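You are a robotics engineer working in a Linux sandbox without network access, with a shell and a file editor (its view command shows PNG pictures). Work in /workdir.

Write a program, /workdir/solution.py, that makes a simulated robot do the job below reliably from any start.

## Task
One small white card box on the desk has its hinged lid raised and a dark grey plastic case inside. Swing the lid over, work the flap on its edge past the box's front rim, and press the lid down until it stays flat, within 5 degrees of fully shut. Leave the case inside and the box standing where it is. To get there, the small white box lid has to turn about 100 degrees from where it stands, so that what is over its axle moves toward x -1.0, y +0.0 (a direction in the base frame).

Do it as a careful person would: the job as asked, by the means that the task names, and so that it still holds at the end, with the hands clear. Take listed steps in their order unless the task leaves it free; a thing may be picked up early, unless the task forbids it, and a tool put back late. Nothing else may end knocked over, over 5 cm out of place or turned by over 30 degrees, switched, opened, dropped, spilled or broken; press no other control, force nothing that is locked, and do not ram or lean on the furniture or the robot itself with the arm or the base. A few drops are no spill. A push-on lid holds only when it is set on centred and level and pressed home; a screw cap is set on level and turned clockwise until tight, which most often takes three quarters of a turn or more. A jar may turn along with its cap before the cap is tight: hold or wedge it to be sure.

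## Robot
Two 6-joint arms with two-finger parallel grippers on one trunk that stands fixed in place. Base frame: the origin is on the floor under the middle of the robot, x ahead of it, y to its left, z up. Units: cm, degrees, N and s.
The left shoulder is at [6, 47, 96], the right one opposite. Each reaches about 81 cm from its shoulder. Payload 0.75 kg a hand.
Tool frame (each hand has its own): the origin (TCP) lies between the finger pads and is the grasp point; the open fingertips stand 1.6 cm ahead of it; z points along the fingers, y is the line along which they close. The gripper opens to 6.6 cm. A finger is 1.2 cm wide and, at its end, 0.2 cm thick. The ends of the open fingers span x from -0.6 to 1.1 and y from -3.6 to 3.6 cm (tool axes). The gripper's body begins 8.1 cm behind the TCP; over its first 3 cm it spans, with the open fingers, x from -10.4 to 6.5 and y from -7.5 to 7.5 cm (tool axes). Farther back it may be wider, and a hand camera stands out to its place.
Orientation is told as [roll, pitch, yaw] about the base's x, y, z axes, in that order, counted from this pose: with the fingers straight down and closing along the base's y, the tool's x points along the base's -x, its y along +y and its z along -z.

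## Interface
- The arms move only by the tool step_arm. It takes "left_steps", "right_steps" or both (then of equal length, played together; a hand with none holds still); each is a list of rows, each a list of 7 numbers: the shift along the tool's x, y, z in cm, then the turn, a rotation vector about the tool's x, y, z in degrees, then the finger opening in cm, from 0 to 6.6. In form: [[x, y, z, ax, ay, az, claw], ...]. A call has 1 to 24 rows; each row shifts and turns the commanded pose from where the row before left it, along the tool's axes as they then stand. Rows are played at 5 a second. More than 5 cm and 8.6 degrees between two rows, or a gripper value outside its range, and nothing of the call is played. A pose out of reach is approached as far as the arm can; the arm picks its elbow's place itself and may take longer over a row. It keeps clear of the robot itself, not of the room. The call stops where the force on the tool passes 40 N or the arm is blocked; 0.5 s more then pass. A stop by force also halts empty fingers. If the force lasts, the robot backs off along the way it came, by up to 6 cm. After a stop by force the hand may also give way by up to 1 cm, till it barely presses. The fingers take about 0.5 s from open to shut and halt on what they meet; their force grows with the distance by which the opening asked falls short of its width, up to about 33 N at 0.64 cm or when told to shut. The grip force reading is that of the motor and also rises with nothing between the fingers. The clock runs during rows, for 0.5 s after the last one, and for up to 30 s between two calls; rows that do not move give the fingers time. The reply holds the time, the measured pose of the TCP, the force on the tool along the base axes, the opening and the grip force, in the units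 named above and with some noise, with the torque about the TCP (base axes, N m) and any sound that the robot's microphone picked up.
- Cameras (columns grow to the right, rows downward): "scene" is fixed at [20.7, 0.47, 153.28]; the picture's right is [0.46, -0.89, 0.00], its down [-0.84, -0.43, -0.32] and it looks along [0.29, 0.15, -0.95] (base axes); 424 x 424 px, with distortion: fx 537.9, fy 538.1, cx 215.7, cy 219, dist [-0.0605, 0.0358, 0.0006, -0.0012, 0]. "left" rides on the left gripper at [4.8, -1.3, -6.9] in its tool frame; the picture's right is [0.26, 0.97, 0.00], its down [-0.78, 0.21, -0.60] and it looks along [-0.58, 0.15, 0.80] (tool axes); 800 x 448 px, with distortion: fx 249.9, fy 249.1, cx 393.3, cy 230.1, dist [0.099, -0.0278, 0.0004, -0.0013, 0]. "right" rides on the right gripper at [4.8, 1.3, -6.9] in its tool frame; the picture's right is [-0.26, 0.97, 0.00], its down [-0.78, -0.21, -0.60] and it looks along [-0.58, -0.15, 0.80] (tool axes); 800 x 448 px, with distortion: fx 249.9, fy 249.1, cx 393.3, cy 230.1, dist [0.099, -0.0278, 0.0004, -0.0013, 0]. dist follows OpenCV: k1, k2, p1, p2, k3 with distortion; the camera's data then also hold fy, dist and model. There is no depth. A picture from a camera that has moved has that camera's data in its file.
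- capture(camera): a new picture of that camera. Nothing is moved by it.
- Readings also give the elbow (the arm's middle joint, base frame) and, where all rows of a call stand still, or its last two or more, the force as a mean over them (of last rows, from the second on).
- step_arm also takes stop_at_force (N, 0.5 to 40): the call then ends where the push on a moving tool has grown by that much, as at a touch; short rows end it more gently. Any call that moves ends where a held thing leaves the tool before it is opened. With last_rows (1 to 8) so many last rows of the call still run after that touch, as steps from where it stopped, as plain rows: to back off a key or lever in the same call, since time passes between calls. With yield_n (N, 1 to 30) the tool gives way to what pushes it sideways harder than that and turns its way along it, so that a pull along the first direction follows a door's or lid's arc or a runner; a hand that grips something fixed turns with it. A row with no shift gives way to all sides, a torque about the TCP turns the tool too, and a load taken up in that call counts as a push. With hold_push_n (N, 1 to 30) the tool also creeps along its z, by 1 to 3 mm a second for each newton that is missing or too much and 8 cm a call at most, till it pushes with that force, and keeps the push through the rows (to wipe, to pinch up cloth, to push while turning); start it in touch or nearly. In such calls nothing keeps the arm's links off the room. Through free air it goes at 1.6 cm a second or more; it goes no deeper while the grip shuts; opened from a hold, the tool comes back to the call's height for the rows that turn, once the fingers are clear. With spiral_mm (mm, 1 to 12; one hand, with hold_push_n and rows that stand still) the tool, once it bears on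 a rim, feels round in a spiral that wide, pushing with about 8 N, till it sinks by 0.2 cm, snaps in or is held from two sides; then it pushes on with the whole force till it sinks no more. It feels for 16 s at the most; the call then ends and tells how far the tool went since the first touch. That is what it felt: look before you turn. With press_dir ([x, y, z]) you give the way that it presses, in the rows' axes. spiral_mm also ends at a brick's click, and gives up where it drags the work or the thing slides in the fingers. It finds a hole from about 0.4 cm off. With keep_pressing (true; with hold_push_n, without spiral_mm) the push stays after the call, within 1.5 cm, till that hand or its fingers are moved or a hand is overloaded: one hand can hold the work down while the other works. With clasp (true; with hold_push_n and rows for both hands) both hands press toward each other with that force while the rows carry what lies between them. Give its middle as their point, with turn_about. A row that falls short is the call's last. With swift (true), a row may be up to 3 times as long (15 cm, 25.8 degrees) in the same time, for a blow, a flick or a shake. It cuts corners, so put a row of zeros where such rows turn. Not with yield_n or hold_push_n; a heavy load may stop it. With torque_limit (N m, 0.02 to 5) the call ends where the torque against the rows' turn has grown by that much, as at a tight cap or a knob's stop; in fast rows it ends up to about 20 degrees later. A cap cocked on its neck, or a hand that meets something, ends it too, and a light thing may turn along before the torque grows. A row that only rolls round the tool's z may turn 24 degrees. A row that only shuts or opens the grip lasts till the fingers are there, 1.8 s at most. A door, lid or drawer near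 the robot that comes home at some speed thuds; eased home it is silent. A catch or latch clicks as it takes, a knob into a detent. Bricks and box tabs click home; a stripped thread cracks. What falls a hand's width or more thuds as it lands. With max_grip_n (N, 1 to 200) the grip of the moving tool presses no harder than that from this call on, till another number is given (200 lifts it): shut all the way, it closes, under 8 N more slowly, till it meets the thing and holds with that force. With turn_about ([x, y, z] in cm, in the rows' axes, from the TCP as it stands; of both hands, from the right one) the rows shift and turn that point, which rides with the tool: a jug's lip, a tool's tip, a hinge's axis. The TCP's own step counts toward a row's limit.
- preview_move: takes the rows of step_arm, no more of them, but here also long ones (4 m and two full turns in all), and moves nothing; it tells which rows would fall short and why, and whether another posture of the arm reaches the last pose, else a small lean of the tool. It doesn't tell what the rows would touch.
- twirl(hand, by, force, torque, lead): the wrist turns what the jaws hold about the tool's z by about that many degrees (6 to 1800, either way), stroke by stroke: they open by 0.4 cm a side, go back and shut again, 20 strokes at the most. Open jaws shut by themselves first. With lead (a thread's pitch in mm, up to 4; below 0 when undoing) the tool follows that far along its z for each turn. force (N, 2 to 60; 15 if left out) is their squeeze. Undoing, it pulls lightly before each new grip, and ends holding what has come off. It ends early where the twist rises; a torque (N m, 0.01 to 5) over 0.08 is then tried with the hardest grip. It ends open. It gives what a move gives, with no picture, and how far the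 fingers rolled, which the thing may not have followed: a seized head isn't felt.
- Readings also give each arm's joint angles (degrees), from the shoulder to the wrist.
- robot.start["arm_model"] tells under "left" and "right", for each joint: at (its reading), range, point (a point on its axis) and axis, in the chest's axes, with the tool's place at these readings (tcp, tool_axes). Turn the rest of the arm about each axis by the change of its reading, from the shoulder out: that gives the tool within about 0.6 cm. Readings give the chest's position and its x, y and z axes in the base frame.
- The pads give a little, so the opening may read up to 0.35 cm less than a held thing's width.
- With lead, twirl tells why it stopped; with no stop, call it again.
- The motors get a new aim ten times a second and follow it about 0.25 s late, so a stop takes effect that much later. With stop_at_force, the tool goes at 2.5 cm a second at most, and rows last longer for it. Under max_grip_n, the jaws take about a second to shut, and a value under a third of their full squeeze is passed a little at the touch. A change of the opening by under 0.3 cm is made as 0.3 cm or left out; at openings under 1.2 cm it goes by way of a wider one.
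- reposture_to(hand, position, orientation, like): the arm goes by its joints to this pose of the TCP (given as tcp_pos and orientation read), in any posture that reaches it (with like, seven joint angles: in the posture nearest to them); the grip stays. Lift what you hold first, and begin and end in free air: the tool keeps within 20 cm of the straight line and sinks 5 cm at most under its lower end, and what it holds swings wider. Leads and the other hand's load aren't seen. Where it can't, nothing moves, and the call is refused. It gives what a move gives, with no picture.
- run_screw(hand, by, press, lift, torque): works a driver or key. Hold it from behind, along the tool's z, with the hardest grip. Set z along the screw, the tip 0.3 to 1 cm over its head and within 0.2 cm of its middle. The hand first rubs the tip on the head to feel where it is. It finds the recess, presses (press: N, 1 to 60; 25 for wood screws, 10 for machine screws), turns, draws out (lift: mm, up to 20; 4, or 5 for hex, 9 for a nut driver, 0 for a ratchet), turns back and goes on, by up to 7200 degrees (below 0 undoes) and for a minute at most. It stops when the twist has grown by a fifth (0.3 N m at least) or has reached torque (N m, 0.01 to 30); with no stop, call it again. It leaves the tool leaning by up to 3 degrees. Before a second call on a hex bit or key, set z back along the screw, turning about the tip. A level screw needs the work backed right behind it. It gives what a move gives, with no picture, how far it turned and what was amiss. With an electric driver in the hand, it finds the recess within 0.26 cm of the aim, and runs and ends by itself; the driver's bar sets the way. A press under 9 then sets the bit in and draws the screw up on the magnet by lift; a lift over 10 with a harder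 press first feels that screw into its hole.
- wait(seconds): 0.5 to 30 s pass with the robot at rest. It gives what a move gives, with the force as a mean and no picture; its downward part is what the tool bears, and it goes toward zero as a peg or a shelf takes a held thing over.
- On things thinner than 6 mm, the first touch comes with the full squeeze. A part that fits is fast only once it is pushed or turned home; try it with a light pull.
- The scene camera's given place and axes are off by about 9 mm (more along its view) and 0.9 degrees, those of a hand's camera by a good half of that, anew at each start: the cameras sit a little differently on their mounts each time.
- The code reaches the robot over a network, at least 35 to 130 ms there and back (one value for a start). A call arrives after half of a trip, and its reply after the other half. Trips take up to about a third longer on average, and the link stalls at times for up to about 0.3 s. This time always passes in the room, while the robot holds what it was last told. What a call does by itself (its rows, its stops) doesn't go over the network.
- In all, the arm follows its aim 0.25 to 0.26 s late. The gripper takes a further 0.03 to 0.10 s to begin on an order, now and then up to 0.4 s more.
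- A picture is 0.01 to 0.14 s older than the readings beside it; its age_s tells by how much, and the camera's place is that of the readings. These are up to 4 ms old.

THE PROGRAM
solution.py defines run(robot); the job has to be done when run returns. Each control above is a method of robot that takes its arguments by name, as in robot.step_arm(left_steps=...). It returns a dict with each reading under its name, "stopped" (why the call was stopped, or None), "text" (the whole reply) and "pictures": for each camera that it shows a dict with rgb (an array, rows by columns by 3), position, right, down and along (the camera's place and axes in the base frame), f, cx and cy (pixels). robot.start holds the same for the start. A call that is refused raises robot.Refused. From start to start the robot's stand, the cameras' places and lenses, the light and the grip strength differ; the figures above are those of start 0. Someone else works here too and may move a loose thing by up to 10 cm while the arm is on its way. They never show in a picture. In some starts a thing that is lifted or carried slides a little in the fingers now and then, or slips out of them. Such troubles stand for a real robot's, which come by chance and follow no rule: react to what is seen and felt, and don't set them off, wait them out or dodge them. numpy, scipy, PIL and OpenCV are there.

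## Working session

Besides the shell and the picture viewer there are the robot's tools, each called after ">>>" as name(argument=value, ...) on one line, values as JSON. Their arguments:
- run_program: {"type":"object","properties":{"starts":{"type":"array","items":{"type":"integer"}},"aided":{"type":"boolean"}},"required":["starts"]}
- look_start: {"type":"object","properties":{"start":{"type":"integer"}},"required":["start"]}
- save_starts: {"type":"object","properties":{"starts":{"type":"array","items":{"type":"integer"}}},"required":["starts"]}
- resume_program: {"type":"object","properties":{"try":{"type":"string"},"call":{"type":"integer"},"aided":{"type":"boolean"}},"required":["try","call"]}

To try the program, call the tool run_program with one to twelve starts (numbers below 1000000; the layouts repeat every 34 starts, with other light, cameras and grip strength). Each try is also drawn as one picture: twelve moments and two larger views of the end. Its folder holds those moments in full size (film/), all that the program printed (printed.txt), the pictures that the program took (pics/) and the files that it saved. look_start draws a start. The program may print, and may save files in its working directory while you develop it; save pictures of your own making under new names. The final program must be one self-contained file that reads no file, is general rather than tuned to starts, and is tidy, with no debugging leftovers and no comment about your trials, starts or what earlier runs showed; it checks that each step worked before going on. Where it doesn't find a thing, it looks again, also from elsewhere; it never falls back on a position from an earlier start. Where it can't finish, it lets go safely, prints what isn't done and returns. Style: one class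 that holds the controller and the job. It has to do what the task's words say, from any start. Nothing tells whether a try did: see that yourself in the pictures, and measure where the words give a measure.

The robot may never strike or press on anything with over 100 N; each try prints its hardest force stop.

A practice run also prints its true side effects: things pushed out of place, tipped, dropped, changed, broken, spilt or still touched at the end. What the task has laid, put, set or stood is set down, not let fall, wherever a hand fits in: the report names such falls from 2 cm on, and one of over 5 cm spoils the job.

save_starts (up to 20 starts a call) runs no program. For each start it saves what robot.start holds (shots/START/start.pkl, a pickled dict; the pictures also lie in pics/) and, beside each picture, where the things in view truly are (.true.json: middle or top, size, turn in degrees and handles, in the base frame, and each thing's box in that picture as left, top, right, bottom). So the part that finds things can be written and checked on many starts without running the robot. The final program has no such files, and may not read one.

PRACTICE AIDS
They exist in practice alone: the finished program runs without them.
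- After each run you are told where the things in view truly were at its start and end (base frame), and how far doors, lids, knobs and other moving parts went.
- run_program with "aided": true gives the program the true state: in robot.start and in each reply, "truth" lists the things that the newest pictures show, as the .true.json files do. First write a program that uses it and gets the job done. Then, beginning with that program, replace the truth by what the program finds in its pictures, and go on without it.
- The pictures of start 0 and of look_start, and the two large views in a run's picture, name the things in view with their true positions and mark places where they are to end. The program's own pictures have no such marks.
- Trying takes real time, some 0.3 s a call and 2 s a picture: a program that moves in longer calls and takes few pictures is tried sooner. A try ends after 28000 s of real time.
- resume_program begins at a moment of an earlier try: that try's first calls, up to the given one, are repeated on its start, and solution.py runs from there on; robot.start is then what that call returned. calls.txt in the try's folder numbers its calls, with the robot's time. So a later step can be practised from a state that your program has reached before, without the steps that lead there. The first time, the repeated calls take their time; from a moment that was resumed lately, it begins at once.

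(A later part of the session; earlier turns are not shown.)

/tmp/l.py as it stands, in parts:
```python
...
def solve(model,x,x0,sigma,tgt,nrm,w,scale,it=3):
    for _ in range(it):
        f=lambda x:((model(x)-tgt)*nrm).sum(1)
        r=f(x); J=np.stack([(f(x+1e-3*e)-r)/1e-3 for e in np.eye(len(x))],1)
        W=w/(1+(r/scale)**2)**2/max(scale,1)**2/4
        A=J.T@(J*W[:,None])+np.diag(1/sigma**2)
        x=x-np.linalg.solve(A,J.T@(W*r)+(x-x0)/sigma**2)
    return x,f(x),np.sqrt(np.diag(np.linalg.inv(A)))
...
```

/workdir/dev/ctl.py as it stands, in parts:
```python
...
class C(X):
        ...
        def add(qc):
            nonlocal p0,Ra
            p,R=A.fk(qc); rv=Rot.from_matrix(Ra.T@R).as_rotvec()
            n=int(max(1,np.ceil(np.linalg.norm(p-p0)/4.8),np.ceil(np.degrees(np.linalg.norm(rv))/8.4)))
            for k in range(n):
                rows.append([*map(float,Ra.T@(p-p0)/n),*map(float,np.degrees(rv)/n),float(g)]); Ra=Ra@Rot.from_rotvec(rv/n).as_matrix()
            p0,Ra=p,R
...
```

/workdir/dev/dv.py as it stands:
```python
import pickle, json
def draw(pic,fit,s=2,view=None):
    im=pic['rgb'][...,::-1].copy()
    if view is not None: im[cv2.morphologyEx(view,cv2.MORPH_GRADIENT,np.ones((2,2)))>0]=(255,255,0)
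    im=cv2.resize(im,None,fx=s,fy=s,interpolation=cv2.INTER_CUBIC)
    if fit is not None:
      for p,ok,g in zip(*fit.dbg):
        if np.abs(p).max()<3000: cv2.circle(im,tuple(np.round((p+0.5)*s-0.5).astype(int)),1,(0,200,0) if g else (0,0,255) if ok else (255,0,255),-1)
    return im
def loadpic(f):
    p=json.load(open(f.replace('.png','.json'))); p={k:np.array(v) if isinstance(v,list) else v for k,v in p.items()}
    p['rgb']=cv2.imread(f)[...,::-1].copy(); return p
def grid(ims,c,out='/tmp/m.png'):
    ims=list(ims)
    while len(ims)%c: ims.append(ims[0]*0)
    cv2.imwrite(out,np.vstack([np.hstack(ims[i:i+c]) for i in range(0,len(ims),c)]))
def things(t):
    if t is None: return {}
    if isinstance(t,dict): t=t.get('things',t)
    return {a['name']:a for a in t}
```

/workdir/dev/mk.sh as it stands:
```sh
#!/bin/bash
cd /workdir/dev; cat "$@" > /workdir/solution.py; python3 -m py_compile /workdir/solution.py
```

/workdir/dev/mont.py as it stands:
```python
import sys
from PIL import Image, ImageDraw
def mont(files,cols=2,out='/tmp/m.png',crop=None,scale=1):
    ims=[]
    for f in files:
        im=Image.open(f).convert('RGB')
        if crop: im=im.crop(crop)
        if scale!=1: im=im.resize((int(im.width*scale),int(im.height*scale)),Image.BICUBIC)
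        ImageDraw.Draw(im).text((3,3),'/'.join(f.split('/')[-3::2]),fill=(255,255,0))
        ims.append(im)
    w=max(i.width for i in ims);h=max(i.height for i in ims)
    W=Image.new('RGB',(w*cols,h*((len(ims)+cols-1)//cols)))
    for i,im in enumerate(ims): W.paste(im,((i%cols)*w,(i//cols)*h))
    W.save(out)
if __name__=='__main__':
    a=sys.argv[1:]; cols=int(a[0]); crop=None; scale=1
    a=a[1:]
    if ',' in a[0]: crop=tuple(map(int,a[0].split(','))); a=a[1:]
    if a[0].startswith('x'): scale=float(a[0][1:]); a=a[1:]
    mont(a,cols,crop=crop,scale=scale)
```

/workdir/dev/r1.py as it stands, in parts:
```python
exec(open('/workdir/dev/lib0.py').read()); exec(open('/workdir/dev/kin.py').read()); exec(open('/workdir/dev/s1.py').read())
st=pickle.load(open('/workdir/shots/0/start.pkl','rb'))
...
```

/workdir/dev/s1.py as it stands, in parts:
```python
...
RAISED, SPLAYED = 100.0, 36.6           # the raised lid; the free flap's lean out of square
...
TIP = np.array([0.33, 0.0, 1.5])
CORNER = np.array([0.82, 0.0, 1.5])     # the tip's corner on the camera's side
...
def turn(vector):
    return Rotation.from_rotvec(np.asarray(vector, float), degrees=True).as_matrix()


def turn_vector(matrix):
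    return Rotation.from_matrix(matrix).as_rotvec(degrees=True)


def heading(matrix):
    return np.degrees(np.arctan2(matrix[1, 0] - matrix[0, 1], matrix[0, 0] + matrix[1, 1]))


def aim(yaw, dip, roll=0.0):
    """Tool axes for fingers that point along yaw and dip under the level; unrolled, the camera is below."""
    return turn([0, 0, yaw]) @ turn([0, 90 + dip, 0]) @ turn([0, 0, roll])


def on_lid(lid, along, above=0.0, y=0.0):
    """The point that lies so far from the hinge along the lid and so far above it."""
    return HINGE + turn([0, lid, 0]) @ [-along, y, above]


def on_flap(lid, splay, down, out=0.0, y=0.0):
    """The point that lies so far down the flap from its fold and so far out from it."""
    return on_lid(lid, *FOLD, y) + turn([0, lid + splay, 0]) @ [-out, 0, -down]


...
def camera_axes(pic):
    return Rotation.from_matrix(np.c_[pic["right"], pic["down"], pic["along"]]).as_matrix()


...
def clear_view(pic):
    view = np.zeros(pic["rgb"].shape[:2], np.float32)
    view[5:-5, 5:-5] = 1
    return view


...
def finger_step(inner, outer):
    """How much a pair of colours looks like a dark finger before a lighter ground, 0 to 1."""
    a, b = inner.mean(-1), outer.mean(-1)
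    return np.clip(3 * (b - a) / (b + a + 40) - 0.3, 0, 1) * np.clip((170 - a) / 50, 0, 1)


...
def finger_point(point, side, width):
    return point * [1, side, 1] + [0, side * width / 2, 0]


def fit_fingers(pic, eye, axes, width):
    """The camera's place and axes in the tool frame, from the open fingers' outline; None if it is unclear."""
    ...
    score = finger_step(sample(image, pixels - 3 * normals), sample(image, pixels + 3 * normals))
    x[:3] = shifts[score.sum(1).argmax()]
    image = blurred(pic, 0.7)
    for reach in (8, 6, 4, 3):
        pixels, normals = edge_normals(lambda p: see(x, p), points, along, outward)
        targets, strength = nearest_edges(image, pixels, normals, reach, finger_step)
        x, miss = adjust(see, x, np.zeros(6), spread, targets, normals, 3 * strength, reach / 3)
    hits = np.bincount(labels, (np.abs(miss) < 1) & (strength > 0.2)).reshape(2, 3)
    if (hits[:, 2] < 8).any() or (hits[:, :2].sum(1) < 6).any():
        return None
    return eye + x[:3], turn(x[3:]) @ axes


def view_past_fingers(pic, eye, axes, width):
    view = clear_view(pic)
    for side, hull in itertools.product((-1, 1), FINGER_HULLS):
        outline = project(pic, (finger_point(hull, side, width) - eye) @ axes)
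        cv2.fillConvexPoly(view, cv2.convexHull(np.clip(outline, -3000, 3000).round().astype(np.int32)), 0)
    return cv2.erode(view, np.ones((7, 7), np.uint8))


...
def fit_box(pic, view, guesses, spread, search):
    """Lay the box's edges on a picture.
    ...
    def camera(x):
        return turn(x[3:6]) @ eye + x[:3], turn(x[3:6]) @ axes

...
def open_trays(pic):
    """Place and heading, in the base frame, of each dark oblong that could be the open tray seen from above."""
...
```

```bash
cd /workdir; cat > dev/s2.py <<'EOF'

# ---------------------------------------------------------------- the controller and the job

class Setback(Exception):
    """A step did not come off."""


class BoxCloser:
    BACKER = aim(-90, 48)               # left fingers: from the left, down at the box
    TUCKER = aim(25, 45, -90)           # right fingers: from the front, one above the other
    TUCK_WIDTH = 3.0
    TUCK_Y = 3.1                        # the flap is pushed nearly in line with the backing finger
    TUCK_LID = 19.0

    def __init__(self, robot):
        self.robot, self.reading = robot, robot.start
        self.left, self.right = self.make_hand("left"), self.make_hand("right")
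        self.yaw, self.lid, self.splay = 0.0, RAISED, SPLAYED

    # ------------------------------------------------------------ arms

    def make_hand(self, name):
        start = self.robot.start
        model, pic = start["arm_model"][name], start["pictures"][name]
        free = [i for i, (low, high) in enumerate(model["range"]) if high > low]
        chest, base = np.array(start["chest axes"]).T, np.array(start["chest position"])
        axes = np.array(model["axis"])[free] @ chest.T
        hand = SimpleNamespace(
            name=name, free=free, zero=np.array(model["at"])[free], limits=np.array(model["range"])[free],
            pivots=np.array(model["point"])[free] @ chest.T + base,
            pins=axes / np.linalg.norm(axes, axis=1, keepdims=True), tcp=chest @ model["tcp"] + base,
            tool=Rotation.from_matrix(chest @ np.array(model["tool_axes"]).T).as_matrix(),
            lag_up=np.array([-0.13, -0.68, -0.38, 0, -0.12, 0]), lag_down=np.array([0.13, 1.45, 0.38, 0, 0.36, 0]),
            width=float(np.clip(start[name + "_gripper_width"], 0, 6.6)), calibrated=False,
            origin=np.zeros(3), frame=np.eye(3), skew=np.eye(3))
        tcp, hand.attitude = hand.order = self.read_pose(hand)
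        hand.home, hand.order_joints = hand.order, self.joints(hand)
        hand.eye, hand.camera = (pic["position"] - tcp) @ hand.attitude, hand.attitude.T @ camera_axes(pic)
        return hand

    def read_pose(self, hand):
        angles = Rotation.from_euler("xyz", self.reading[hand.name + "_orientation"], degrees=True)
        return np.array(self.reading[hand.name + "_tcp_pos"], float), angles.as_matrix() @ np.diag([-1.0, 1, -1])

    def joints(self, hand):
        return self.inverse(hand, *self.read_pose(hand),
                            np.array(self.reading[hand.name + "_joint angles"])[hand.free])[0]

    @staticmethod
    def forward(hand, joints):
        """TCP, tool axes and Jacobian at the given joint angles."""
        spin, shift, pivots, pins = np.eye(3), np.zeros(3), [], []
        for pivot, pin, angle in zip(hand.pivots, hand.pins, joints - hand.zero):
            pivots.append(spin @ pivot + shift)
            pins.append(spin @ pin)
            step = turn(pins[-1] * angle)
            spin, shift = step @ spin, step @ (shift - pivots[-1]) + pivots[-1]
        tcp = spin @ hand.tcp + shift
        return tcp, spin @ hand.tool, np.vstack([np.radians(np.cross(pins, tcp - np.array(pivots))).T,
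                                                 np.transpose(pins)])

    def inverse(self, hand, tcp, axes, joints):
        """The nearest joint angles for a pose, and whether they reach it."""
        for _ in range(40):
            at, frame, jac = self.forward(hand, joints)
            error = np.r_[tcp - at, turn_vector(axes @ frame.T)]
            if np.abs(error).max() < 1e-3:
                break
            step = np.linalg.solve(jac.T @ jac + 1e-4 * np.eye(6), jac.T @ error)
            joints = np.clip(joints + step * min(1, 15 / np.abs(step).max()), *hand.limits.T)
        return joints, np.abs(error).max() < 0.05

    def travel(self, hand, tips, attitude, pace):
        """Take the fingertips through places in the base frame, as the arm reads them.

        Each joint trails its order by its friction, so the order leads by what was last seen of that.
        """
        joints, path = self.joints(hand), []
        tcp, axes = self.read_pose(hand)
        tip = tcp + axes @ TIP
        for goal in tips:
            twist = turn_vector(axes.T @ attitude)
            count = int(max(np.linalg.norm(goal - tip) / pace, np.linalg.norm(twist) / 6)) + 1
            for share in np.arange(1, count + 1) / count:
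                frame = axes @ turn(twist * share)
                angles, reached = self.inverse(hand, tip + (goal - tip) * share - frame @ TIP, frame,
                                               path[-1] if path else joints)
                if not reached:
                    raise Setback(f"the {hand.name} hand does not reach the box")
                path.append(angles)
            tip, axes = goal, attitude
        rows, sense = [], np.zeros(6)
        for angles in path:
            moves = np.abs(angles - joints) > 0.04
            sense = np.where(moves, np.sign(angles - joints), sense)
            lag = np.where(sense > 0, hand.lag_up, hand.lag_down)
            hand.order_joints = np.where(moves | (lag == 0), angles - lag, hand.order_joints)
            joints = np.where(moves, angles, joints)
            rows += self.rows_to(hand, *self.forward(hand, hand.order_joints)[:2])
        hand.attitude = attitude
        for first in range(0, len(rows), 24):
            self.reading = self.robot.step_arm(**{hand.name + "_steps": rows[first:first + 24]})
            if self.reading["stopped"]:
                hand.order, hand.order_joints = self.read_pose(hand), self.joints(hand)
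                return False
        seen = self.joints(hand) - hand.order_joints
        for lag, side in ((hand.lag_up, 1), (hand.lag_down, -1)):
            lag += (sense == side) * np.array([0.3, 0.6, 0.3, 0, 0.3, 0]) * np.clip(seen - lag, -0.6, 0.6)
        return True

    @staticmethod
    def rows_to(hand, tcp, axes):
        (start, frame), hand.order = hand.order, (tcp, axes)
        twist = turn_vector(frame.T @ axes)
        count = int(max(np.linalg.norm(tcp - start) / 4.8, np.linalg.norm(twist) / 8.4)) + 1
        return [np.r_[(tcp - start) @ frame @ turn(twist * k / count) / count, twist / count, hand.width].tolist()
                for k in range(count)]

    def where(self, hand, point=TIP):
        """A point of the hand, and the hand's axes, in the box frame."""
        tcp, axes = self.read_pose(hand)
        true_axes = hand.skew.T @ axes
        return (tcp + axes @ TIP - hand.origin) @ hand.frame + true_axes @ (point - TIP), true_axes

    def move(self, hand, *places, axes=None, point=TIP, pace=1.0):
        """Take a point of the hand through places in the box frame."""
        attitude = hand.attitude if axes is None else hand.skew @ axes
        offset = hand.skew.T @ attitude @ (point - TIP)
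        return self.travel(hand, [hand.origin + hand.frame @ (place - offset) for place in places], attitude, pace)

    def set_width(self, hand, width):
        hand.width = width
        self.reading = self.robot.step_arm(**{hand.name + "_steps": [[0.0] * 6 + [width]] * 2})

    # ------------------------------------------------------------ looking

    def capture(self, camera):
        return self.robot.capture(camera=camera)["pictures"][camera]

    def find_box(self):
        pic, best = self.capture("scene"), None
        for place, yaw in open_trays(pic):
            frame = turn([0, 0, yaw])
            fit = SimpleNamespace(eye=(pic["position"] - place) @ frame, axes=frame.T @ camera_axes(pic))
            for _ in range(2):
                fit = fit_box(pic, clear_view(pic), [(fit.eye, fit.axes, self.lid, self.splay)],
                              [2, 2, 4, 1, 1, 5, 8, 1], 8)
            fit.share = fit.hits.sum() / max(fit.shown.sum(), 200)
            if fit.share > 0.6 and (best is None or fit.share > best.share):
                best = fit
        if best is None:
            raise Setback("the box was not found")
        frame = camera_axes(pic) @ best.axes.T
        self.yaw = heading(frame)
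        for hand in (self.left, self.right):
            hand.origin, hand.frame = pic["position"] - frame @ best.eye, turn([0, 0, self.yaw])
            hand.skew = hand.frame

    def look(self, hand, afresh=False, lids=None, splays=None):
        """Measure where the hand is from the box, and how lid and flap stand."""
        pic, width = self.capture(hand.name), self.reading[hand.name + "_gripper_width"]
        if not hand.calibrated:
            mount = fit_fingers(pic, hand.eye, hand.camera, width)
            if mount is None:
                return None
            (hand.eye, hand.camera), hand.calibrated = mount, True
        eye, axes = self.where(hand, hand.eye)
        axes, view = axes @ hand.camera, view_past_fingers(pic, hand.eye, hand.camera, width)
        states = list(itertools.product([self.lid] if lids is None else lids,
                                        [self.splay] if splays is None else splays))
        if afresh:
            guesses = [(eye * scale, turn(eye / np.linalg.norm(eye) * roll) @ axes, *state)
                       for scale in (0.9, 1, 1.1) for roll in (-5, 0, 5) for state in states]
            fit = self.fit(pic, view, guesses, [3, 3, 3, 8, 8, 8, 4, 3], 80)
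            fit = self.fit(pic, view, [(fit.eye, fit.axes, fit.lid, fit.splay)], [1, 1, 1, 4, 4, 4, 4, 3], 10)
        else:
            fit = self.fit(pic, view, [(eye, axes, *state) for state in states],
                           [0.4, 0.4, 0.4, 0.5, 0.5, 2, 3, 5], 16)
        if fit.hits[0] < 40 or fit.hits.sum() < 0.5 * fit.shown.sum():
            return None
        true_axes = fit.axes @ hand.camera.T
        tcp, axes = self.read_pose(hand)
        hand.skew = axes @ true_axes.T
        hand.frame = turn([0, 0, np.clip(self.yaw, heading(hand.skew) - 7, heading(hand.skew) + 7)])
        hand.origin = tcp + axes @ TIP - hand.frame @ (fit.eye - true_axes @ (hand.eye - TIP))
        self.lid, self.splay = fit.lid, fit.splay
        return fit

    fit = staticmethod(fit_box)

EOF
cat > dev/dbg.py <<'EOF'

class Dbg(BoxCloser):
    n=0; T={}
    def capture(self,camera):
        d=self.robot.capture(camera=camera); self.T=things(d.get('truth')); self.cam=camera
        return d['pictures'][camera]
    def fit(self,*a):
        f=fit_box(*a); self.n+=1; self.lastfit=f
        pickle.dump(({k:v for k,v in a[0].items()},a[1]>0.5,*a[2:],{k:v for k,v in self.T.items() if 'white' in k}),open(f'fit_{self.n:03d}.pkl','wb'))
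        cv2.imwrite(f'fit_{self.n:03d}.jpg',draw(a[0],f,2,a[1]))
        return f
    def tell(self):
        T=self.T; b=T.get('small white box',{});l=T.get('small white box lid',{});f=T.get('small white box tuck flap',{})
        return f"TRUE {b.get('centre')} {b.get('yaw')} lid {l.get('now')} splay {-f.get('now',np.nan)}" if T else ''
    def look(self,hand,*a,**k):
        p0=self.where(hand)[0]; r=super().look(hand,*a,**k); f=getattr(self,'lastfit',None); p=self.where(hand)[0]
        print(f"  look#{self.n} {hand.name[0]}",'ok ' if r else 'BAD',*((f"lid {f.lid:.1f} splay {f.splay:.0f}",f.hits.astype(int),f.shown.astype(int)) if f else ()),'tip',p.round(2),'d',(p-p0).round(2),'skew',turn_vector(hand.skew).round(1),self.tell())
        return r
    def move(self,hand,*places,point=TIP,**k):
        r=super().move(hand,*places,point=point,**k)
        snd=[l for l in self.reading['text'].split('\n') if any(w in l.lower() for w in('sound','heard','click','micro'))]
        print(f"t={self.reading['t']:.1f} {hand.name[0]} ->",np.round(places[-1],2),'err',(self.where(hand,point)[0]-places[-1]).round(2),'F',self.reading[hand.name+'_force'],self.reading['stopped'] or '',snd or '')
        return r
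EOF
cat > dev/x1.py <<'EOF'

def run(robot):
    s=Dbg(robot); L,R=s.left,s.right; A=np.array
    s.find_box(); print(L.origin.round(1),s.yaw,s.tell())
    s.move(L,A([0,11,12.]),axes=s.BACKER,pace=3)
    s.move(L,A([0,10,7.]),pace=2)
    s.look(L,afresh=True); print(L.eye)
    s.set_width(L,0.)
    s.move(L,A([5,8,6.5]),axes=s.BACKER,pace=2); s.look(L)
    s.move(L,A([6.3,6.5,7.7]),A([6.3,3,7.7]),point=CORNER)
    s.move(L,*[on_lid(a,5.2,0.3,3) for a in range(110,34,-5)],point=CORNER,pace=0.5)
    s.lid=35; s.look(L,lids=range(10,50,4))
    s.move(L,on_lid(28,5.2,0.1,3),on_lid(s.TUCK_LID,5.2,0.1,3),point=CORNER,pace=0.25)
    s.look(L,lids=range(10,36,3))
    s.move(L,A([0,4,6.]),A([4.3,6.5,4]),A([4.4,6,1.5]),pace=1.5); s.look(L,lids=range(10,30,3))
    s.move(L,A([4.3,3.9,1.4]),pace=.7); s.look(L)
    s.move(L,A([3.9,3.9,1.4]),pace=.3); s.look(L)
    s.move(R,A([-9,-3,12.]),axes=s.TUCKER,pace=3)
    s.move(R,A([-8,-3,7.]),pace=2)
    s.look(R,afresh=True); print(R.eye)
    s.set_width(R,s.TUCK_WIDTH); P=finger_point(CORNER,1,s.TUCK_WIDTH)
    s.move(R,A([-5.5,0.5,5.5]),axes=s.TUCKER,point=P); s.look(R)
    s.move(R,on_flap(s.lid,SPLAYED,0.55,0.06,s.TUCK_Y)+[-1,0,0.3],point=P); s.look(R); s.look(L)
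    lid=s.lid
    s.move(R,on_flap(lid,SPLAYED,0.55,0.25,s.TUCK_Y),point=P,pace=.3); s.look(R)
    for sp in (30,15,0,-10):
        s.move(R,on_flap(lid,sp,0.55,0.06,s.TUCK_Y),point=P,pace=.1); s.look(R,splays=[sp,sp+12]); print('    P',s.where(R,P)[0].round(2)); s.look(L)
    for a in (15,12,10,8.5,7.5):
        s.lid=a
        s.move(R,on_flap(a,-10,0.55,0.06,s.TUCK_Y),point=P,pace=.1); s.look(R,lids=[a,a+3]); print('    P',s.where(R,P)[0].round(2)); s.look(L)
    s.move(R,s.where(R,P)[0]+[-0.8,0,0],point=P,pace=.2); s.look(R,splays=[0,SPLAYED]); s.look(L)
    s.move(R,A([-4.5,0,5]),point=P); s.look(R,splays=[0,SPLAYED])
    s.move(R,A([-2.3,0,4.5]),point=P); s.look(R)
    for z in (3.2,2.9,2.7,2.5,2.3):
        s.move(R,A([-2.3,0,z]),point=P,pace=.2); s.look(L,lids=[0,3,6]); s.look(R)
    s.move(R,A([-3,0,5]),A([-6,-2,7]),point=P); s.look(R)
    s.move(L,A([4.3,4.2,1.5]),A([4.3,7,3]),A([-2,8,5])); s.look(L)
EOF
dev/mk.sh s1.py s2.py dv.py dbg.py x1.py
```

```text
(no output)
```

>>> run_program(starts=[2], aided=true)

```text
start 2: the program ran to its end; ended at 71 s after 82 calls; force stops 0; side effects: none; picture: runs/012_start2/film.png
truly, at the start (base frame, cm): small white box lid middle [49.0, 1.1, 76.4], turned to 99.6 degrees (shut 0.0, open 150.0); small white box tuck flap middle [49.1, 1.1, 79.5], turned to -36.6 degrees (shut -40.0, open 20.0); board case middle [45.5, 1.0, 72.0], turned -90.0 degrees; small white box middle [45.4, 1.0, 71.9], turned -90.0 degrees; brown camera box middle [50.5, 0.1, 73.0], turned -91.0 degrees; brown camera box lid middle [52.0, 0.1, 73.0], turned to -0.0 degrees (shut 0.0, open 150.0); right ear cup middle [61.7, -1.9, 75.6], turned to 0.0 degrees (shut 0.0, open 25.0); right speaker grille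 middle [76.1, 23.3, 84.9], turned -91.0 degrees; headphones middle [64.6, -8.9, 74.4], turned -90.0 degrees; desk crank middle [35.7, 4.6, 60.2], turned to -0.0 degrees (shut 0.0, open 14400.0); computer mouse middle [40.8, 30.5, 59.0], turned -77.0 degrees; left ear cup middle [67.5, -1.9, 75.6], turned to -0.0 degrees (shut 0.0, open -25.0)
truly, at the end (base frame, cm): small white box lid middle [45.0, 0.1, 73.5], turned to 4.0 degrees (shut 0.0, open 150.0); small white box tuck flap middle [42.1, 1.1, 73.3], turned to -37.8 degrees (shut -40.0, open 20.0); board case middle [45.2, 0.1, 72.0], turned -108.0 degrees; small white box middle [45.0, 0.1, 71.9], turned -108.0 degrees; brown camera box middle [50.7, 0.1, 73.0], turned -96.0 degrees; brown camera box lid middle [52.2, 0.0, 73.0], turned to -0.0 degrees (shut 0.0, open 150.0); desk crank middle [35.7, 4.6, 60.2], turned to -0.0 degrees (shut 0.0, open 14400.0); right ear cup middle [61.7, -1.9, 75.6], turned to 0.0 degrees (shut 0.0, open 25.0); left ear cup middle [67.5, -1.9, 75.6], turned to -0.0 degrees (shut 0.0, open -25.0); headphones middle [64.6, -8.9, 74.4], turned -90.0 degrees; computer mouse middle [40.8, 30.5, 59.0], turned -77.0 degrees; mouse mat middle [43.9, 30.4, 56.9], turned -90.0 degrees; headphone pouch middle [69.5, -4.2, 71.2], turned -90.0 degrees; right speaker grille middle [76.1, 23.3, 84.9], turned -91.0 degrees; right key middle [34.6, 42.0, 59.3], slid to -0.0 (shut 0.0, open 0.4); right speaker middle [84.8, 23.2, 83.6], turned -91.0 degrees
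truly, parts that move: small white box lid turns from 0 (shut) to 150 (open) degrees: 99.6 at the start, 4 to 99.6 on the way, 4 at the end; small white box tuck flap turns from -40 (shut) to 20 (open) degrees: -36.6 at the start, -37.8 to -26.5 on the way, -37.8 at the end; brown camera box lid turns from 0 (shut) to 150 (open) degrees: -0 at the start, -0 to -0 on the way, -0 at the end; right ear cup turns from 0 (shut) to 25 (open) degrees: 0 at the start, 0 to 0 on the way, 0 at the end; desk crank turns from 0 (shut) to 14400 (open) degrees: -0 at the start, -0 to -0 on the way, -0 at the end; left ear cup turns from 0 (shut) to -25 (open) degrees: -0 at the start, -0 to -0 on the way, -0 at the end; right key slides from 0 (shut) to 4 (open) mm: -0 at the start, -0 to -0 on the way, -0 at the end; down key slides from 0 (shut) to 4 (open) mm: -0 at the start, -0 to -0 on the way, -0 at the end
k#8 r BAD lid 6.5 splay 37 [2 2 0] [31 24  0] tip [-1.56  0.91  5.72] d [0. 0. 0.] skew [0. 0. 1.] TRUE [45.0, 0.1, 71.9] -108.0 lid 4.0 splay 37.8
t=60.3 r -> [-2.3  0.   3.2] err [-0.07  0.11 -0.06] F [-7.5, -13.5, 8.2]  
  look#8 l BAD lid 6.5 splay 37 [2 2 0] [31 24  0] tip [3.77 3.68 1.63] d [0. 0. 0.] skew [0. 0. 1.] TRUE [45.0, 0.1, 71.9] -108.0 lid 4.0 splay 37.8
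  look#9 r BAD lid 5.9 splay 37 [1 3 0] [28 32  2] tip [-1.61  1.01  4.19] d [0. 0. 0.] skew [0. 0. 1.] TRUE [45.0, 0.1, 71.9] -108.0 lid 4.0 splay 37.8
t=61.7 r -> [-2.3  0.   2.9] err [-0.07  0.02  0.04] F [2.5, 1.0, 3.8]  
  look#9 l BAD lid 5.9 splay 37 [1 3 0] [28 32  2] tip [3.78 3.66 1.65] d [0. 0. 0.] skew [0. 0. 1.] TRUE [45.0, 0.1, 71.9] -108.0 lid 4.0 splay 37.8
  look#10 r BAD lid 13.5 splay 37 [ 2 23  0] [28 32  5] tip [-1.62  0.91  4.  ] d [0. 0. 0.] skew [0. 0. 1.] TRUE [45.0, 0.1, 71.9] -108.0 lid 4.0 splay 37.8
t=63.0 r -> [-2.3  0.   2.7] err [-0.1 -0.1 -0.1] F [0.6, 2.1, 4.5]  
  look#10 l BAD lid 13.5 splay 37 [ 2 23  0] [28 32  5] tip [3.78 3.66 1.67] d [0. 0. 0.] skew [0. 0. 1.] TRUE [45.0, 0.1, 71.9] -108.0 lid 4.0 splay 37.8
  look#11 r BAD lid 6.4 splay 37 [3 3 0] [26 32  3] tip [-1.64  0.8   3.66] d [0. 0. 0.] skew [0. 0. 1.] TRUE [45.0, 0.1, 71.9] -108.0 lid 4.0 splay 37.8
t=64.2 r -> [-2.3  0.   2.5] err [-0.01  0.01 -0.01] F [-6.0, -9.3, 7.5]  
  look#11 l BAD lid 6.4 splay 37 [3 3 0] [26 32  3] tip [3.78 3.66 1.69] d [0. 0. 0.] skew [0. 0. 1.] TRUE [45.0, 0.1, 71.9] -108.0 lid 4.0 splay 37.8
  look#12 r BAD lid 5.8 splay 37 [2 4 0] [26 32  3] tip [-1.56  0.91  3.55] d [0. 0. 0.] skew [0. 0. 1.] TRUE [45.0, 0.1, 71.9] -108.0 lid 4.0 splay 37.8
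t=65.3 r -> [-2.3  0.   2.3] err [-0.05 -0.08 -0.08] F [-6.5, -15.5, 7.2]  
  look#12 l BAD lid 5.8 splay 37 [2 4 0] [26 32  3] tip [3.79 3.66 1.7 ] d [0. 0. 0.] skew [0. 0. 1.] TRUE [45.0, 0.1, 71.9] -108.0 lid 4.0 splay 37.8
  look#13 r BAD lid 12.4 splay 37 [ 1 22  0] [27 32  9] tip [-1.59  0.82  3.28] d [0. 0. 0.] skew [0. 0. 1.] TRUE [45.0, 0.1, 71.9] -108.0 lid 4.0 splay 37.8
t=68.0 r -> [-6 -2  7] err [-0.05  0.08  0.15] F [10.0, 14.4, -9.0]  
  look#14 r BAD lid 6.2 splay 36 [5 7 2] [46 32  7] tip [-5.3  -1.03  8.21] d [0. 0. 0.] skew [0. 0. 1.] TRUE [45.0, 0.1, 71.9] -108.0 lid 4.0 splay 37.8
t=71.2 l -> [-2  8  5] err [ 0.07 -0.07  0.02] F [13.7, -6.9, -9.4]  
  look#14 l BAD lid 6.2 splay 36 [5 7 2] [46 32  7] tip [-1.93  7.93  5.02] d [0. 0. 0.] skew [0. 0. 1.] TRUE [45.0, 0.1, 71.9] -108.0 lid 4.0 splay 37.8
```

```bash
cd /workdir; head -50 runs/012_start2/printed.txt | cut -c1-200; ls runs/012_start2/pics | head -30; python3 dev/mont.py 2 $(ls runs/012_start2/pics/*.png | sed -n '5,10p')
```

```text
[44.6  0.2 72.1] 0.9847056109378918 TRUE [45.4, 1.0, 71.9] -90.0 lid 99.6 splay 36.6
t=4.3 l -> [ 0. 11. 12.] err [-0.07 -0.02 -0.03] F [-13.6, 6.1, 2.3]  
t=5.5 l -> [ 0. 10.  7.] err [ 0.05  0.07 -0.04] F [-10.0, 7.1, 5.7]  
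  look#0 l BAD tip [ 0.05 10.07  6.96] d [0. 0. 0.] skew [0. 0. 1.] TRUE [45.4, 1.0, 71.9] -90.0 lid 99.6 splay 36.6
[ 4.7266184  -1.32696483 -7.01902007]
t=8.3 l -> [5.  8.  6.5] err [-0.09  0.01 -0.08] F [-16.0, 7.3, 3.7]  
  look#0 l BAD tip [4.91 8.01 6.42] d [0. 0. 0.] skew [0. 0. 1.] TRUE [45.4, 1.0, 71.9] -90.0 lid 99.6 splay 36.6
t=10.5 l -> [6.3 3.  7.7] err [ 0.02 -0.05 -0.08] F [-17.5, 11.8, 4.7]  
t=14.7 l -> [-0.96  3.    5.88] err [-0.02 -0.04 -0.23] F [6.2, -3.5, 1.5]  
  look#0 l BAD tip [-0.98  2.6   5.97] d [0. 0. 0.] skew [0. 0. 1.] TRUE [45.4, 1.0, 71.9] -90.0 lid 52.9 splay 26.5
t=16.9 l -> [-1.75  3.    4.44] err [ 0.18 -0.08  0.44] F [3.9, -1.4, 4.6]  
  look#0 l BAD tip [-1.58  2.55  5.21] d [0. 0. 0.] skew [0. 0. 1.] TRUE [45.4, 1.0, 71.9] -90.0 lid 42.7 splay 28.6
t=19.3 l -> [4.4 6.  1.5] err [-0.08  0.07 -0.03] F [-12.0, 8.6, 6.3]  
  look#0 l BAD tip [4.32 6.07 1.47] d [0. 0. 0.] skew [0. 0. 1.] TRUE [46.1, 1.6, 71.9] -100.0 lid 43.3 splay 36.7
t=20.9 l -> [4.3 3.9 1.4] err [-0.02 -0.06 -0.04] F [-13.1, 10.1, 7.0]  
  look#0 l BAD tip [4.28 3.84 1.36] d [0. 0. 0.] skew [0. 0. 1.] TRUE [45.2, 0.2, 71.9] -109.0 lid 39.5 splay 36.8
t=22.1 l -> [3.9 3.9 1.4] err [-0.2   0.03 -0.54] F [17.8, -10.3, -9.5]  
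  look#0 l BAD tip [3.7  3.93 0.86] d [0. 0. 0.] skew [0. 0. 1.] TRUE [45.0, 0.1, 71.9] -108.0 lid 4.1 splay 37.8
t=27.1 r -> [-9. -3. 12.] err [-0.06 -0.01  0.  ] F [0.4, 3.7, 4.5]  
t=28.3 r -> [-8. -3.  7.] err [ 0.01 -0.08 -0.05] F [-6.5, -11.5, 6.6]  
  look#0 r BAD tip [-7.99 -3.08  6.95] d [0. 0. 0.] skew [0. 0. 1.] TRUE [45.0, 0.1, 71.9] -108.0 lid 4.0 splay 37.8
[ 4.8741346   1.21575743 -6.94768636]
t=31.5 r -> [-5.5  0.5  5.5] err [ 0.06 -0.1  -0.05] F [-7.2, -14.1, 5.2]  
  look#0 r BAD tip [-4.69  1.29  6.51] d [0. 0. 0.] skew [0. 0. 1.] TRUE [45.0, 0.1, 71.9] -108.0 lid 4.0 splay 37.8
t=33.1 r -> [-3.27  3.1   6.16] err [-0.05 -0.11 -0.12] F [-8.0, -16.7, 6.1]  
  look#0 r BAD tip [-2.57  3.89  7.1 ] d [0. 0. 0.] skew [0. 0. 1.] TRUE [45.0, 0.1, 71.9] -108.0 lid 4.0 splay 37.8
  look#0 l BAD tip [3.65 3.87 1.07] d [0. 0. 0.] skew [0. 0. 1.] TRUE [45.0, 0.1, 71.9] -108.0 lid 4.0 splay 37.8
t=34.9 r -> [-2.33  3.1   6.04] err [ 0.13  0.06 -0.04] F [-9.3, -16.4, 5.9]  
  look#0 r BAD tip [-1.45  4.05  7.07] d [0. 0. 0.] skew [0. 0. 1.] TRUE [45.0, 0.1, 71.9] -108.0 lid 4.0 splay 37.8
t=36.3 r -> [-2.25  3.1   5.8 ] err [ 0.    0.05 -0.12] F [-3.2, -5.5, 4.6]  
  look#0 r BAD tip [-1.49  4.05  6.74] d [0. 0. 0.] skew [0. 0. 1.] TRUE [45.0, 0.1, 71.9] -108.0 lid 4.0 splay 37.8
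    P [-2.25  3.15  5.68]
  look#0 l BAD tip [3.66 3.84 1.13] d [0. 0. 0.] skew [0. 0. 1.] TRUE [45.0, 0.1, 71.9] -108.0 lid 4.0 splay 37.8
t=37.9 r -> [-2.19  3.1   5.67] err [ 0.03 -0.19 -0.14] F [1.1, 4.0, 2.7]  
  look#0 r BAD tip [-1.4   3.81  6.58] d [0. 0. 0.] skew [0. 0. 1.] TRUE [45.0, 0.1, 71.9] -108.0 lid 4.0 splay 37.8
    P [-2.16  2.91  5.53]
  look#0 l BAD tip [3.67 3.83 1.14] d [0. 0. 0.] skew [0. 0. 1.] TRUE [45.0, 0.1, 71.9] -108.0 lid 4.0 splay 37.8
t=39.3 r -> [-2.09  3.1   5.56] err [0.08 0.13 0.21] F [-8.7, -15.8, 6.5]  
  look#0 r BAD tip [-1.26  4.12  6.84] d [0. 0. 0.] skew [0. 0. 1.] TRUE [45.0, 0.1, 71.9] -108.0 lid 4.0 splay 37.8
    P [-2.01  3.23  5.77]
  look#0 l BAD tip [3.68 3.82 1.17] d [0. 0. 0.] skew [0. 0. 1.] TRUE [45.0, 0.1, 71.9] -108.0 lid 4.0 splay 37.8
t=41.1 r -> [-2.02  3.1   5.5 ] err [0.11 0.12 0.11] F [-9.4, -16.9, 5.2]  
  look#0 r BAD tip [-1.15  4.11  6.68] d [0. 0. 0.] skew [0. 0. 1.] TRUE [45.0, 0.1, 71.9] -108.0 lid 4.0 splay 37.8
    P [-1.9   3.22  5.62]
  look#0 l BAD tip [3.65 3.81 1.24] d [0. 0. 0.] skew [0. 0. 1.] TRUE [45.0, 0.1, 71.9] -108.0 lid 4.0 splay 37.8
t=46.5 r -> [-2.68  3.1   3.57] err [0.06 0.13 0.26] F [2.3, 5.9, 4.3]  
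  look#1 r BAD lid 18.6 splay 36 [ 1 25  1] [31 26 20] tip [-1.87  4.12  4.89] d [0. 0. 0.] skew [0. 0. 1.] TRUE [45.0, 0.1, 71.9] -108.0 lid 4.0 splay 37.8
    P [-2.62  3.23  3.83]
  look#1 l BAD lid 18.6 splay 36 [ 1 25  1] [31 26 20] tip [3.7  3.78 1.37] d [0. 0. 0.] skew [0. 0. 1.] TRUE [45.0, 0.1, 71.9] -108.0 lid 4.0 splay 37.8
t=48.8 r -> [-2.72  3.1   3.26] err [-0.06 -0.02 -0.05] F [0.6, -1.6, 4.5]  
000_left.json
000_left.png
000_right.json
000_right.png
000_scene.json
000_scene.png
001_scene.json
001_scene.png
005_left.json
005_left.png
008_left.json
008_left.png
012_left.json
012_left.png
015_left.json
015_left.png
017_left.json
017_left.png
019_left.json
019_left.png
022_left.json
022_left.png
026_right.json
026_right.png
029_right.json
029_right.png
031_right.json
031_right.png
032_left.json
032_left.png
```

View /tmp/m.png

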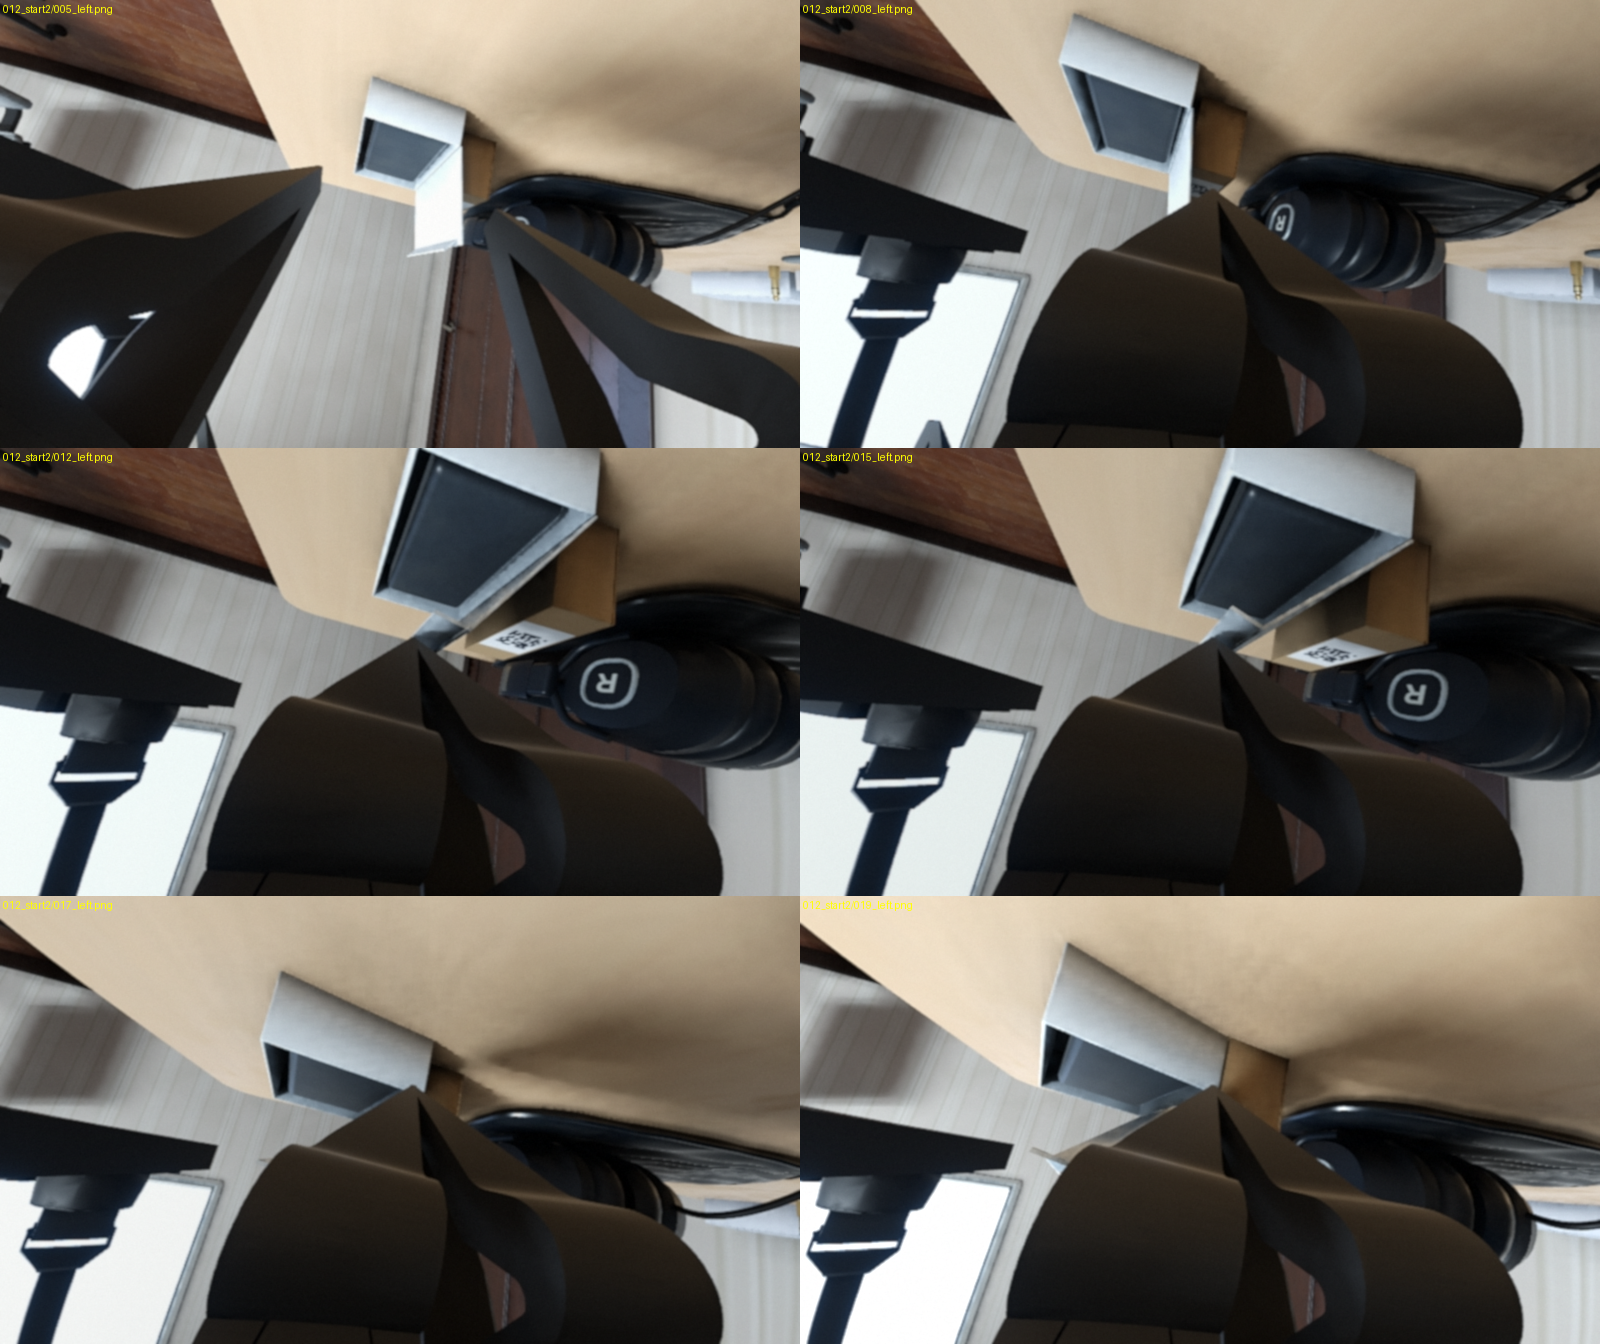

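```bash
cd /workdir; python3 dev/mont.py 2 runs/012_start2/pics/{000,026,029,031}_right.png
```

```text
(no output)
```

View /tmp/m.png

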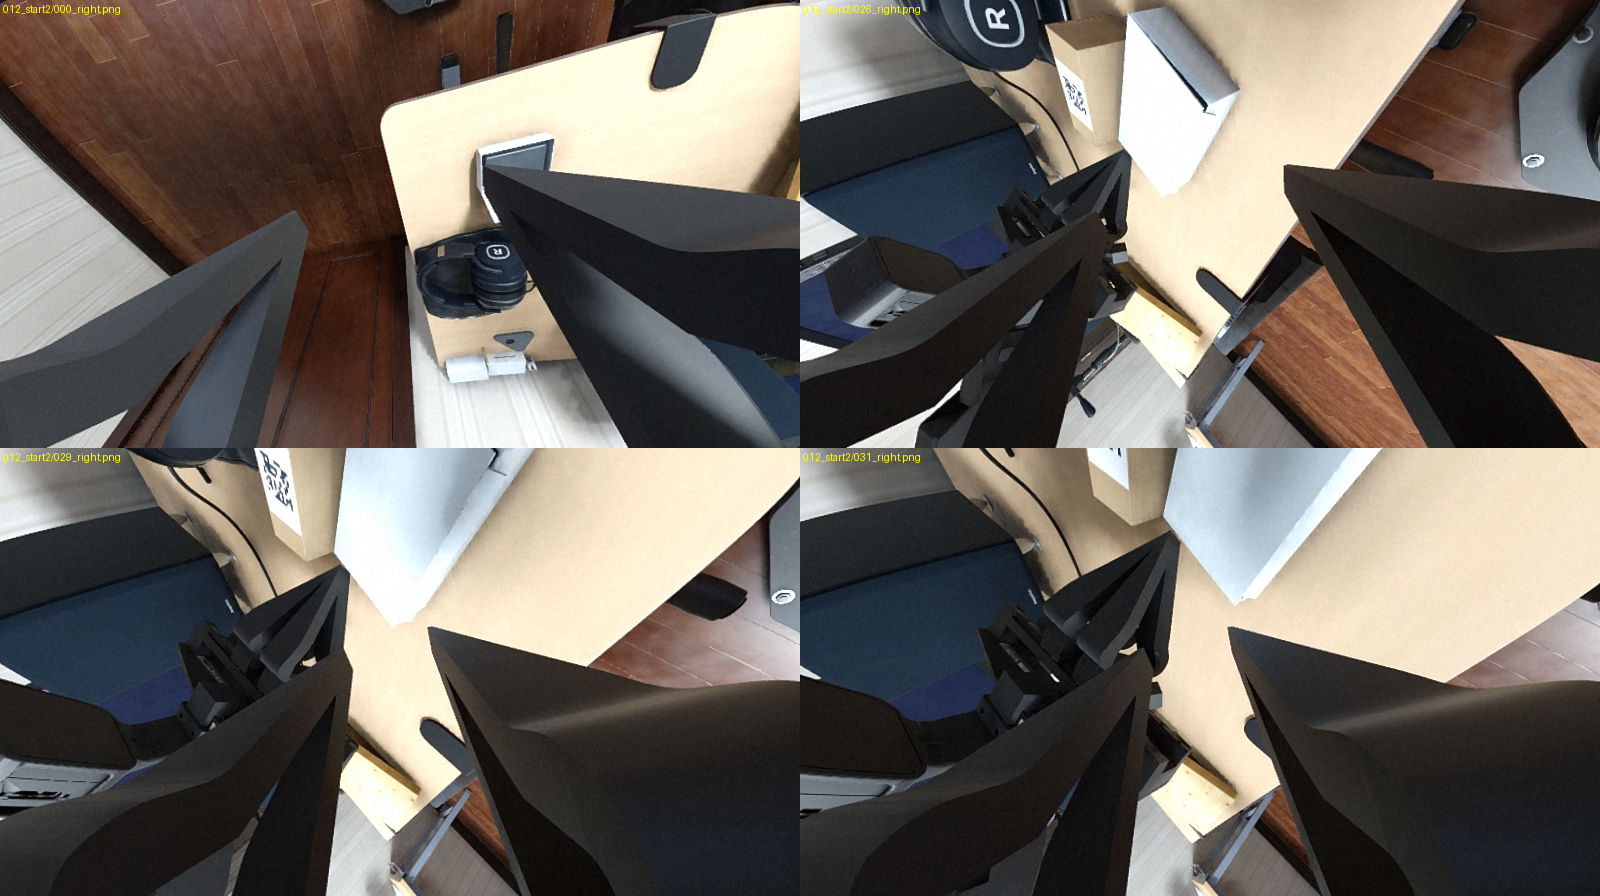

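```bash
cd /workdir; python3 - <<'EOF'
s=open('dev/s1.py').read()
s=s.replace("return np.clip(3 * (b - a) / (b + a + 40) - 0.3, 0, 1) * np.clip((170 - a) / 50, 0, 1)","return np.clip(4 * (b - a) / (b + a + 40) - 0.3, 0, 1) * np.clip((b - 80) / 40, 0, 1) * (a < 150)")
s=s.replace("""    if (hits[:, 2] < 8).any() or (hits[:, :2].sum(1) < 6).any():""","""    fit_fingers.dbg = hits
    if (hits < [4, 6, 10]).any():""")
open('dev/s1.py','w').write(s)
s=open('dev/s2.py').read()
a=s.index("        if not hand.calibrated:"); b=s.index("        eye, axes = self.where(hand, hand.eye)")
s=s[:a]+s[b:]
s=s.replace("    def look(self",'''    def calibrate(self, hand, place, axes):
        """Find how the camera sits to the open fingers. They stay dark while the desk passes behind them."""
        lightest = self.robot.start["pictures"][hand.name]["rgb"]
        for shift in ([0, 0, 0], [-3, 3, 0], [-3, -3, 2], [2, 4, 2], [0, -5, 3]):
            self.move(hand, np.add(place, shift), axes=axes, pace=3)
            pic = self.capture(hand.name)
            lightest = np.maximum(lightest, pic["rgb"])
            mount = fit_fingers({**pic, "rgb": lightest}, hand.eye, hand.camera,
                                self.reading[hand.name + "_gripper_width"])
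            print('   fingers', fit_fingers.dbg.ravel(), mount and mount[0].round(2))
            if mount:
                (hand.eye, hand.camera), hand.calibrated = mount, True
                return
        raise Setback(f"the {hand.name} camera does not show its fingertips clearly")

    def look(self''')
open('dev/s2.py','w').write(s)
s=open('dev/x1.py').read()
a=s.index("    s.move(L,A([0,11,12.])"); b=s.index("    s.set_width(L,0.)")
s=s[:a]+'''    s.calibrate(R,[-9,-3,12],aim(25,66,-90))
    s.move(R,A([-8,-3.5,7.]),axes=s.TUCKER,pace=2); assert s.look(R,afresh=True)
    s.calibrate(L,[-3,16,12],aim(-80,66))
    s.move(L,A([0,10,7.]),axes=s.BACKER,pace=2); assert s.look(L,afresh=True)
'''+s[b:]
a=s.index("    s.move(R,A([-9,-3,12.])"); b=s.index("    s.set_width(R")
s=s[:a]+"    s.look(R)\n"+s[b:]
s=s.replace("s.lid=35; s.look(L,lids=range(10,50,4))","s.lid=35; s.look(L,lids=range(10,50,4)); s.look(R,lids=range(10,50,4))")
open('dev/x1.py','w').write(s)
EOF
dev/mk.sh s1.py s2.py dv.py dbg.py x1.py
```

```text
(no output)
```

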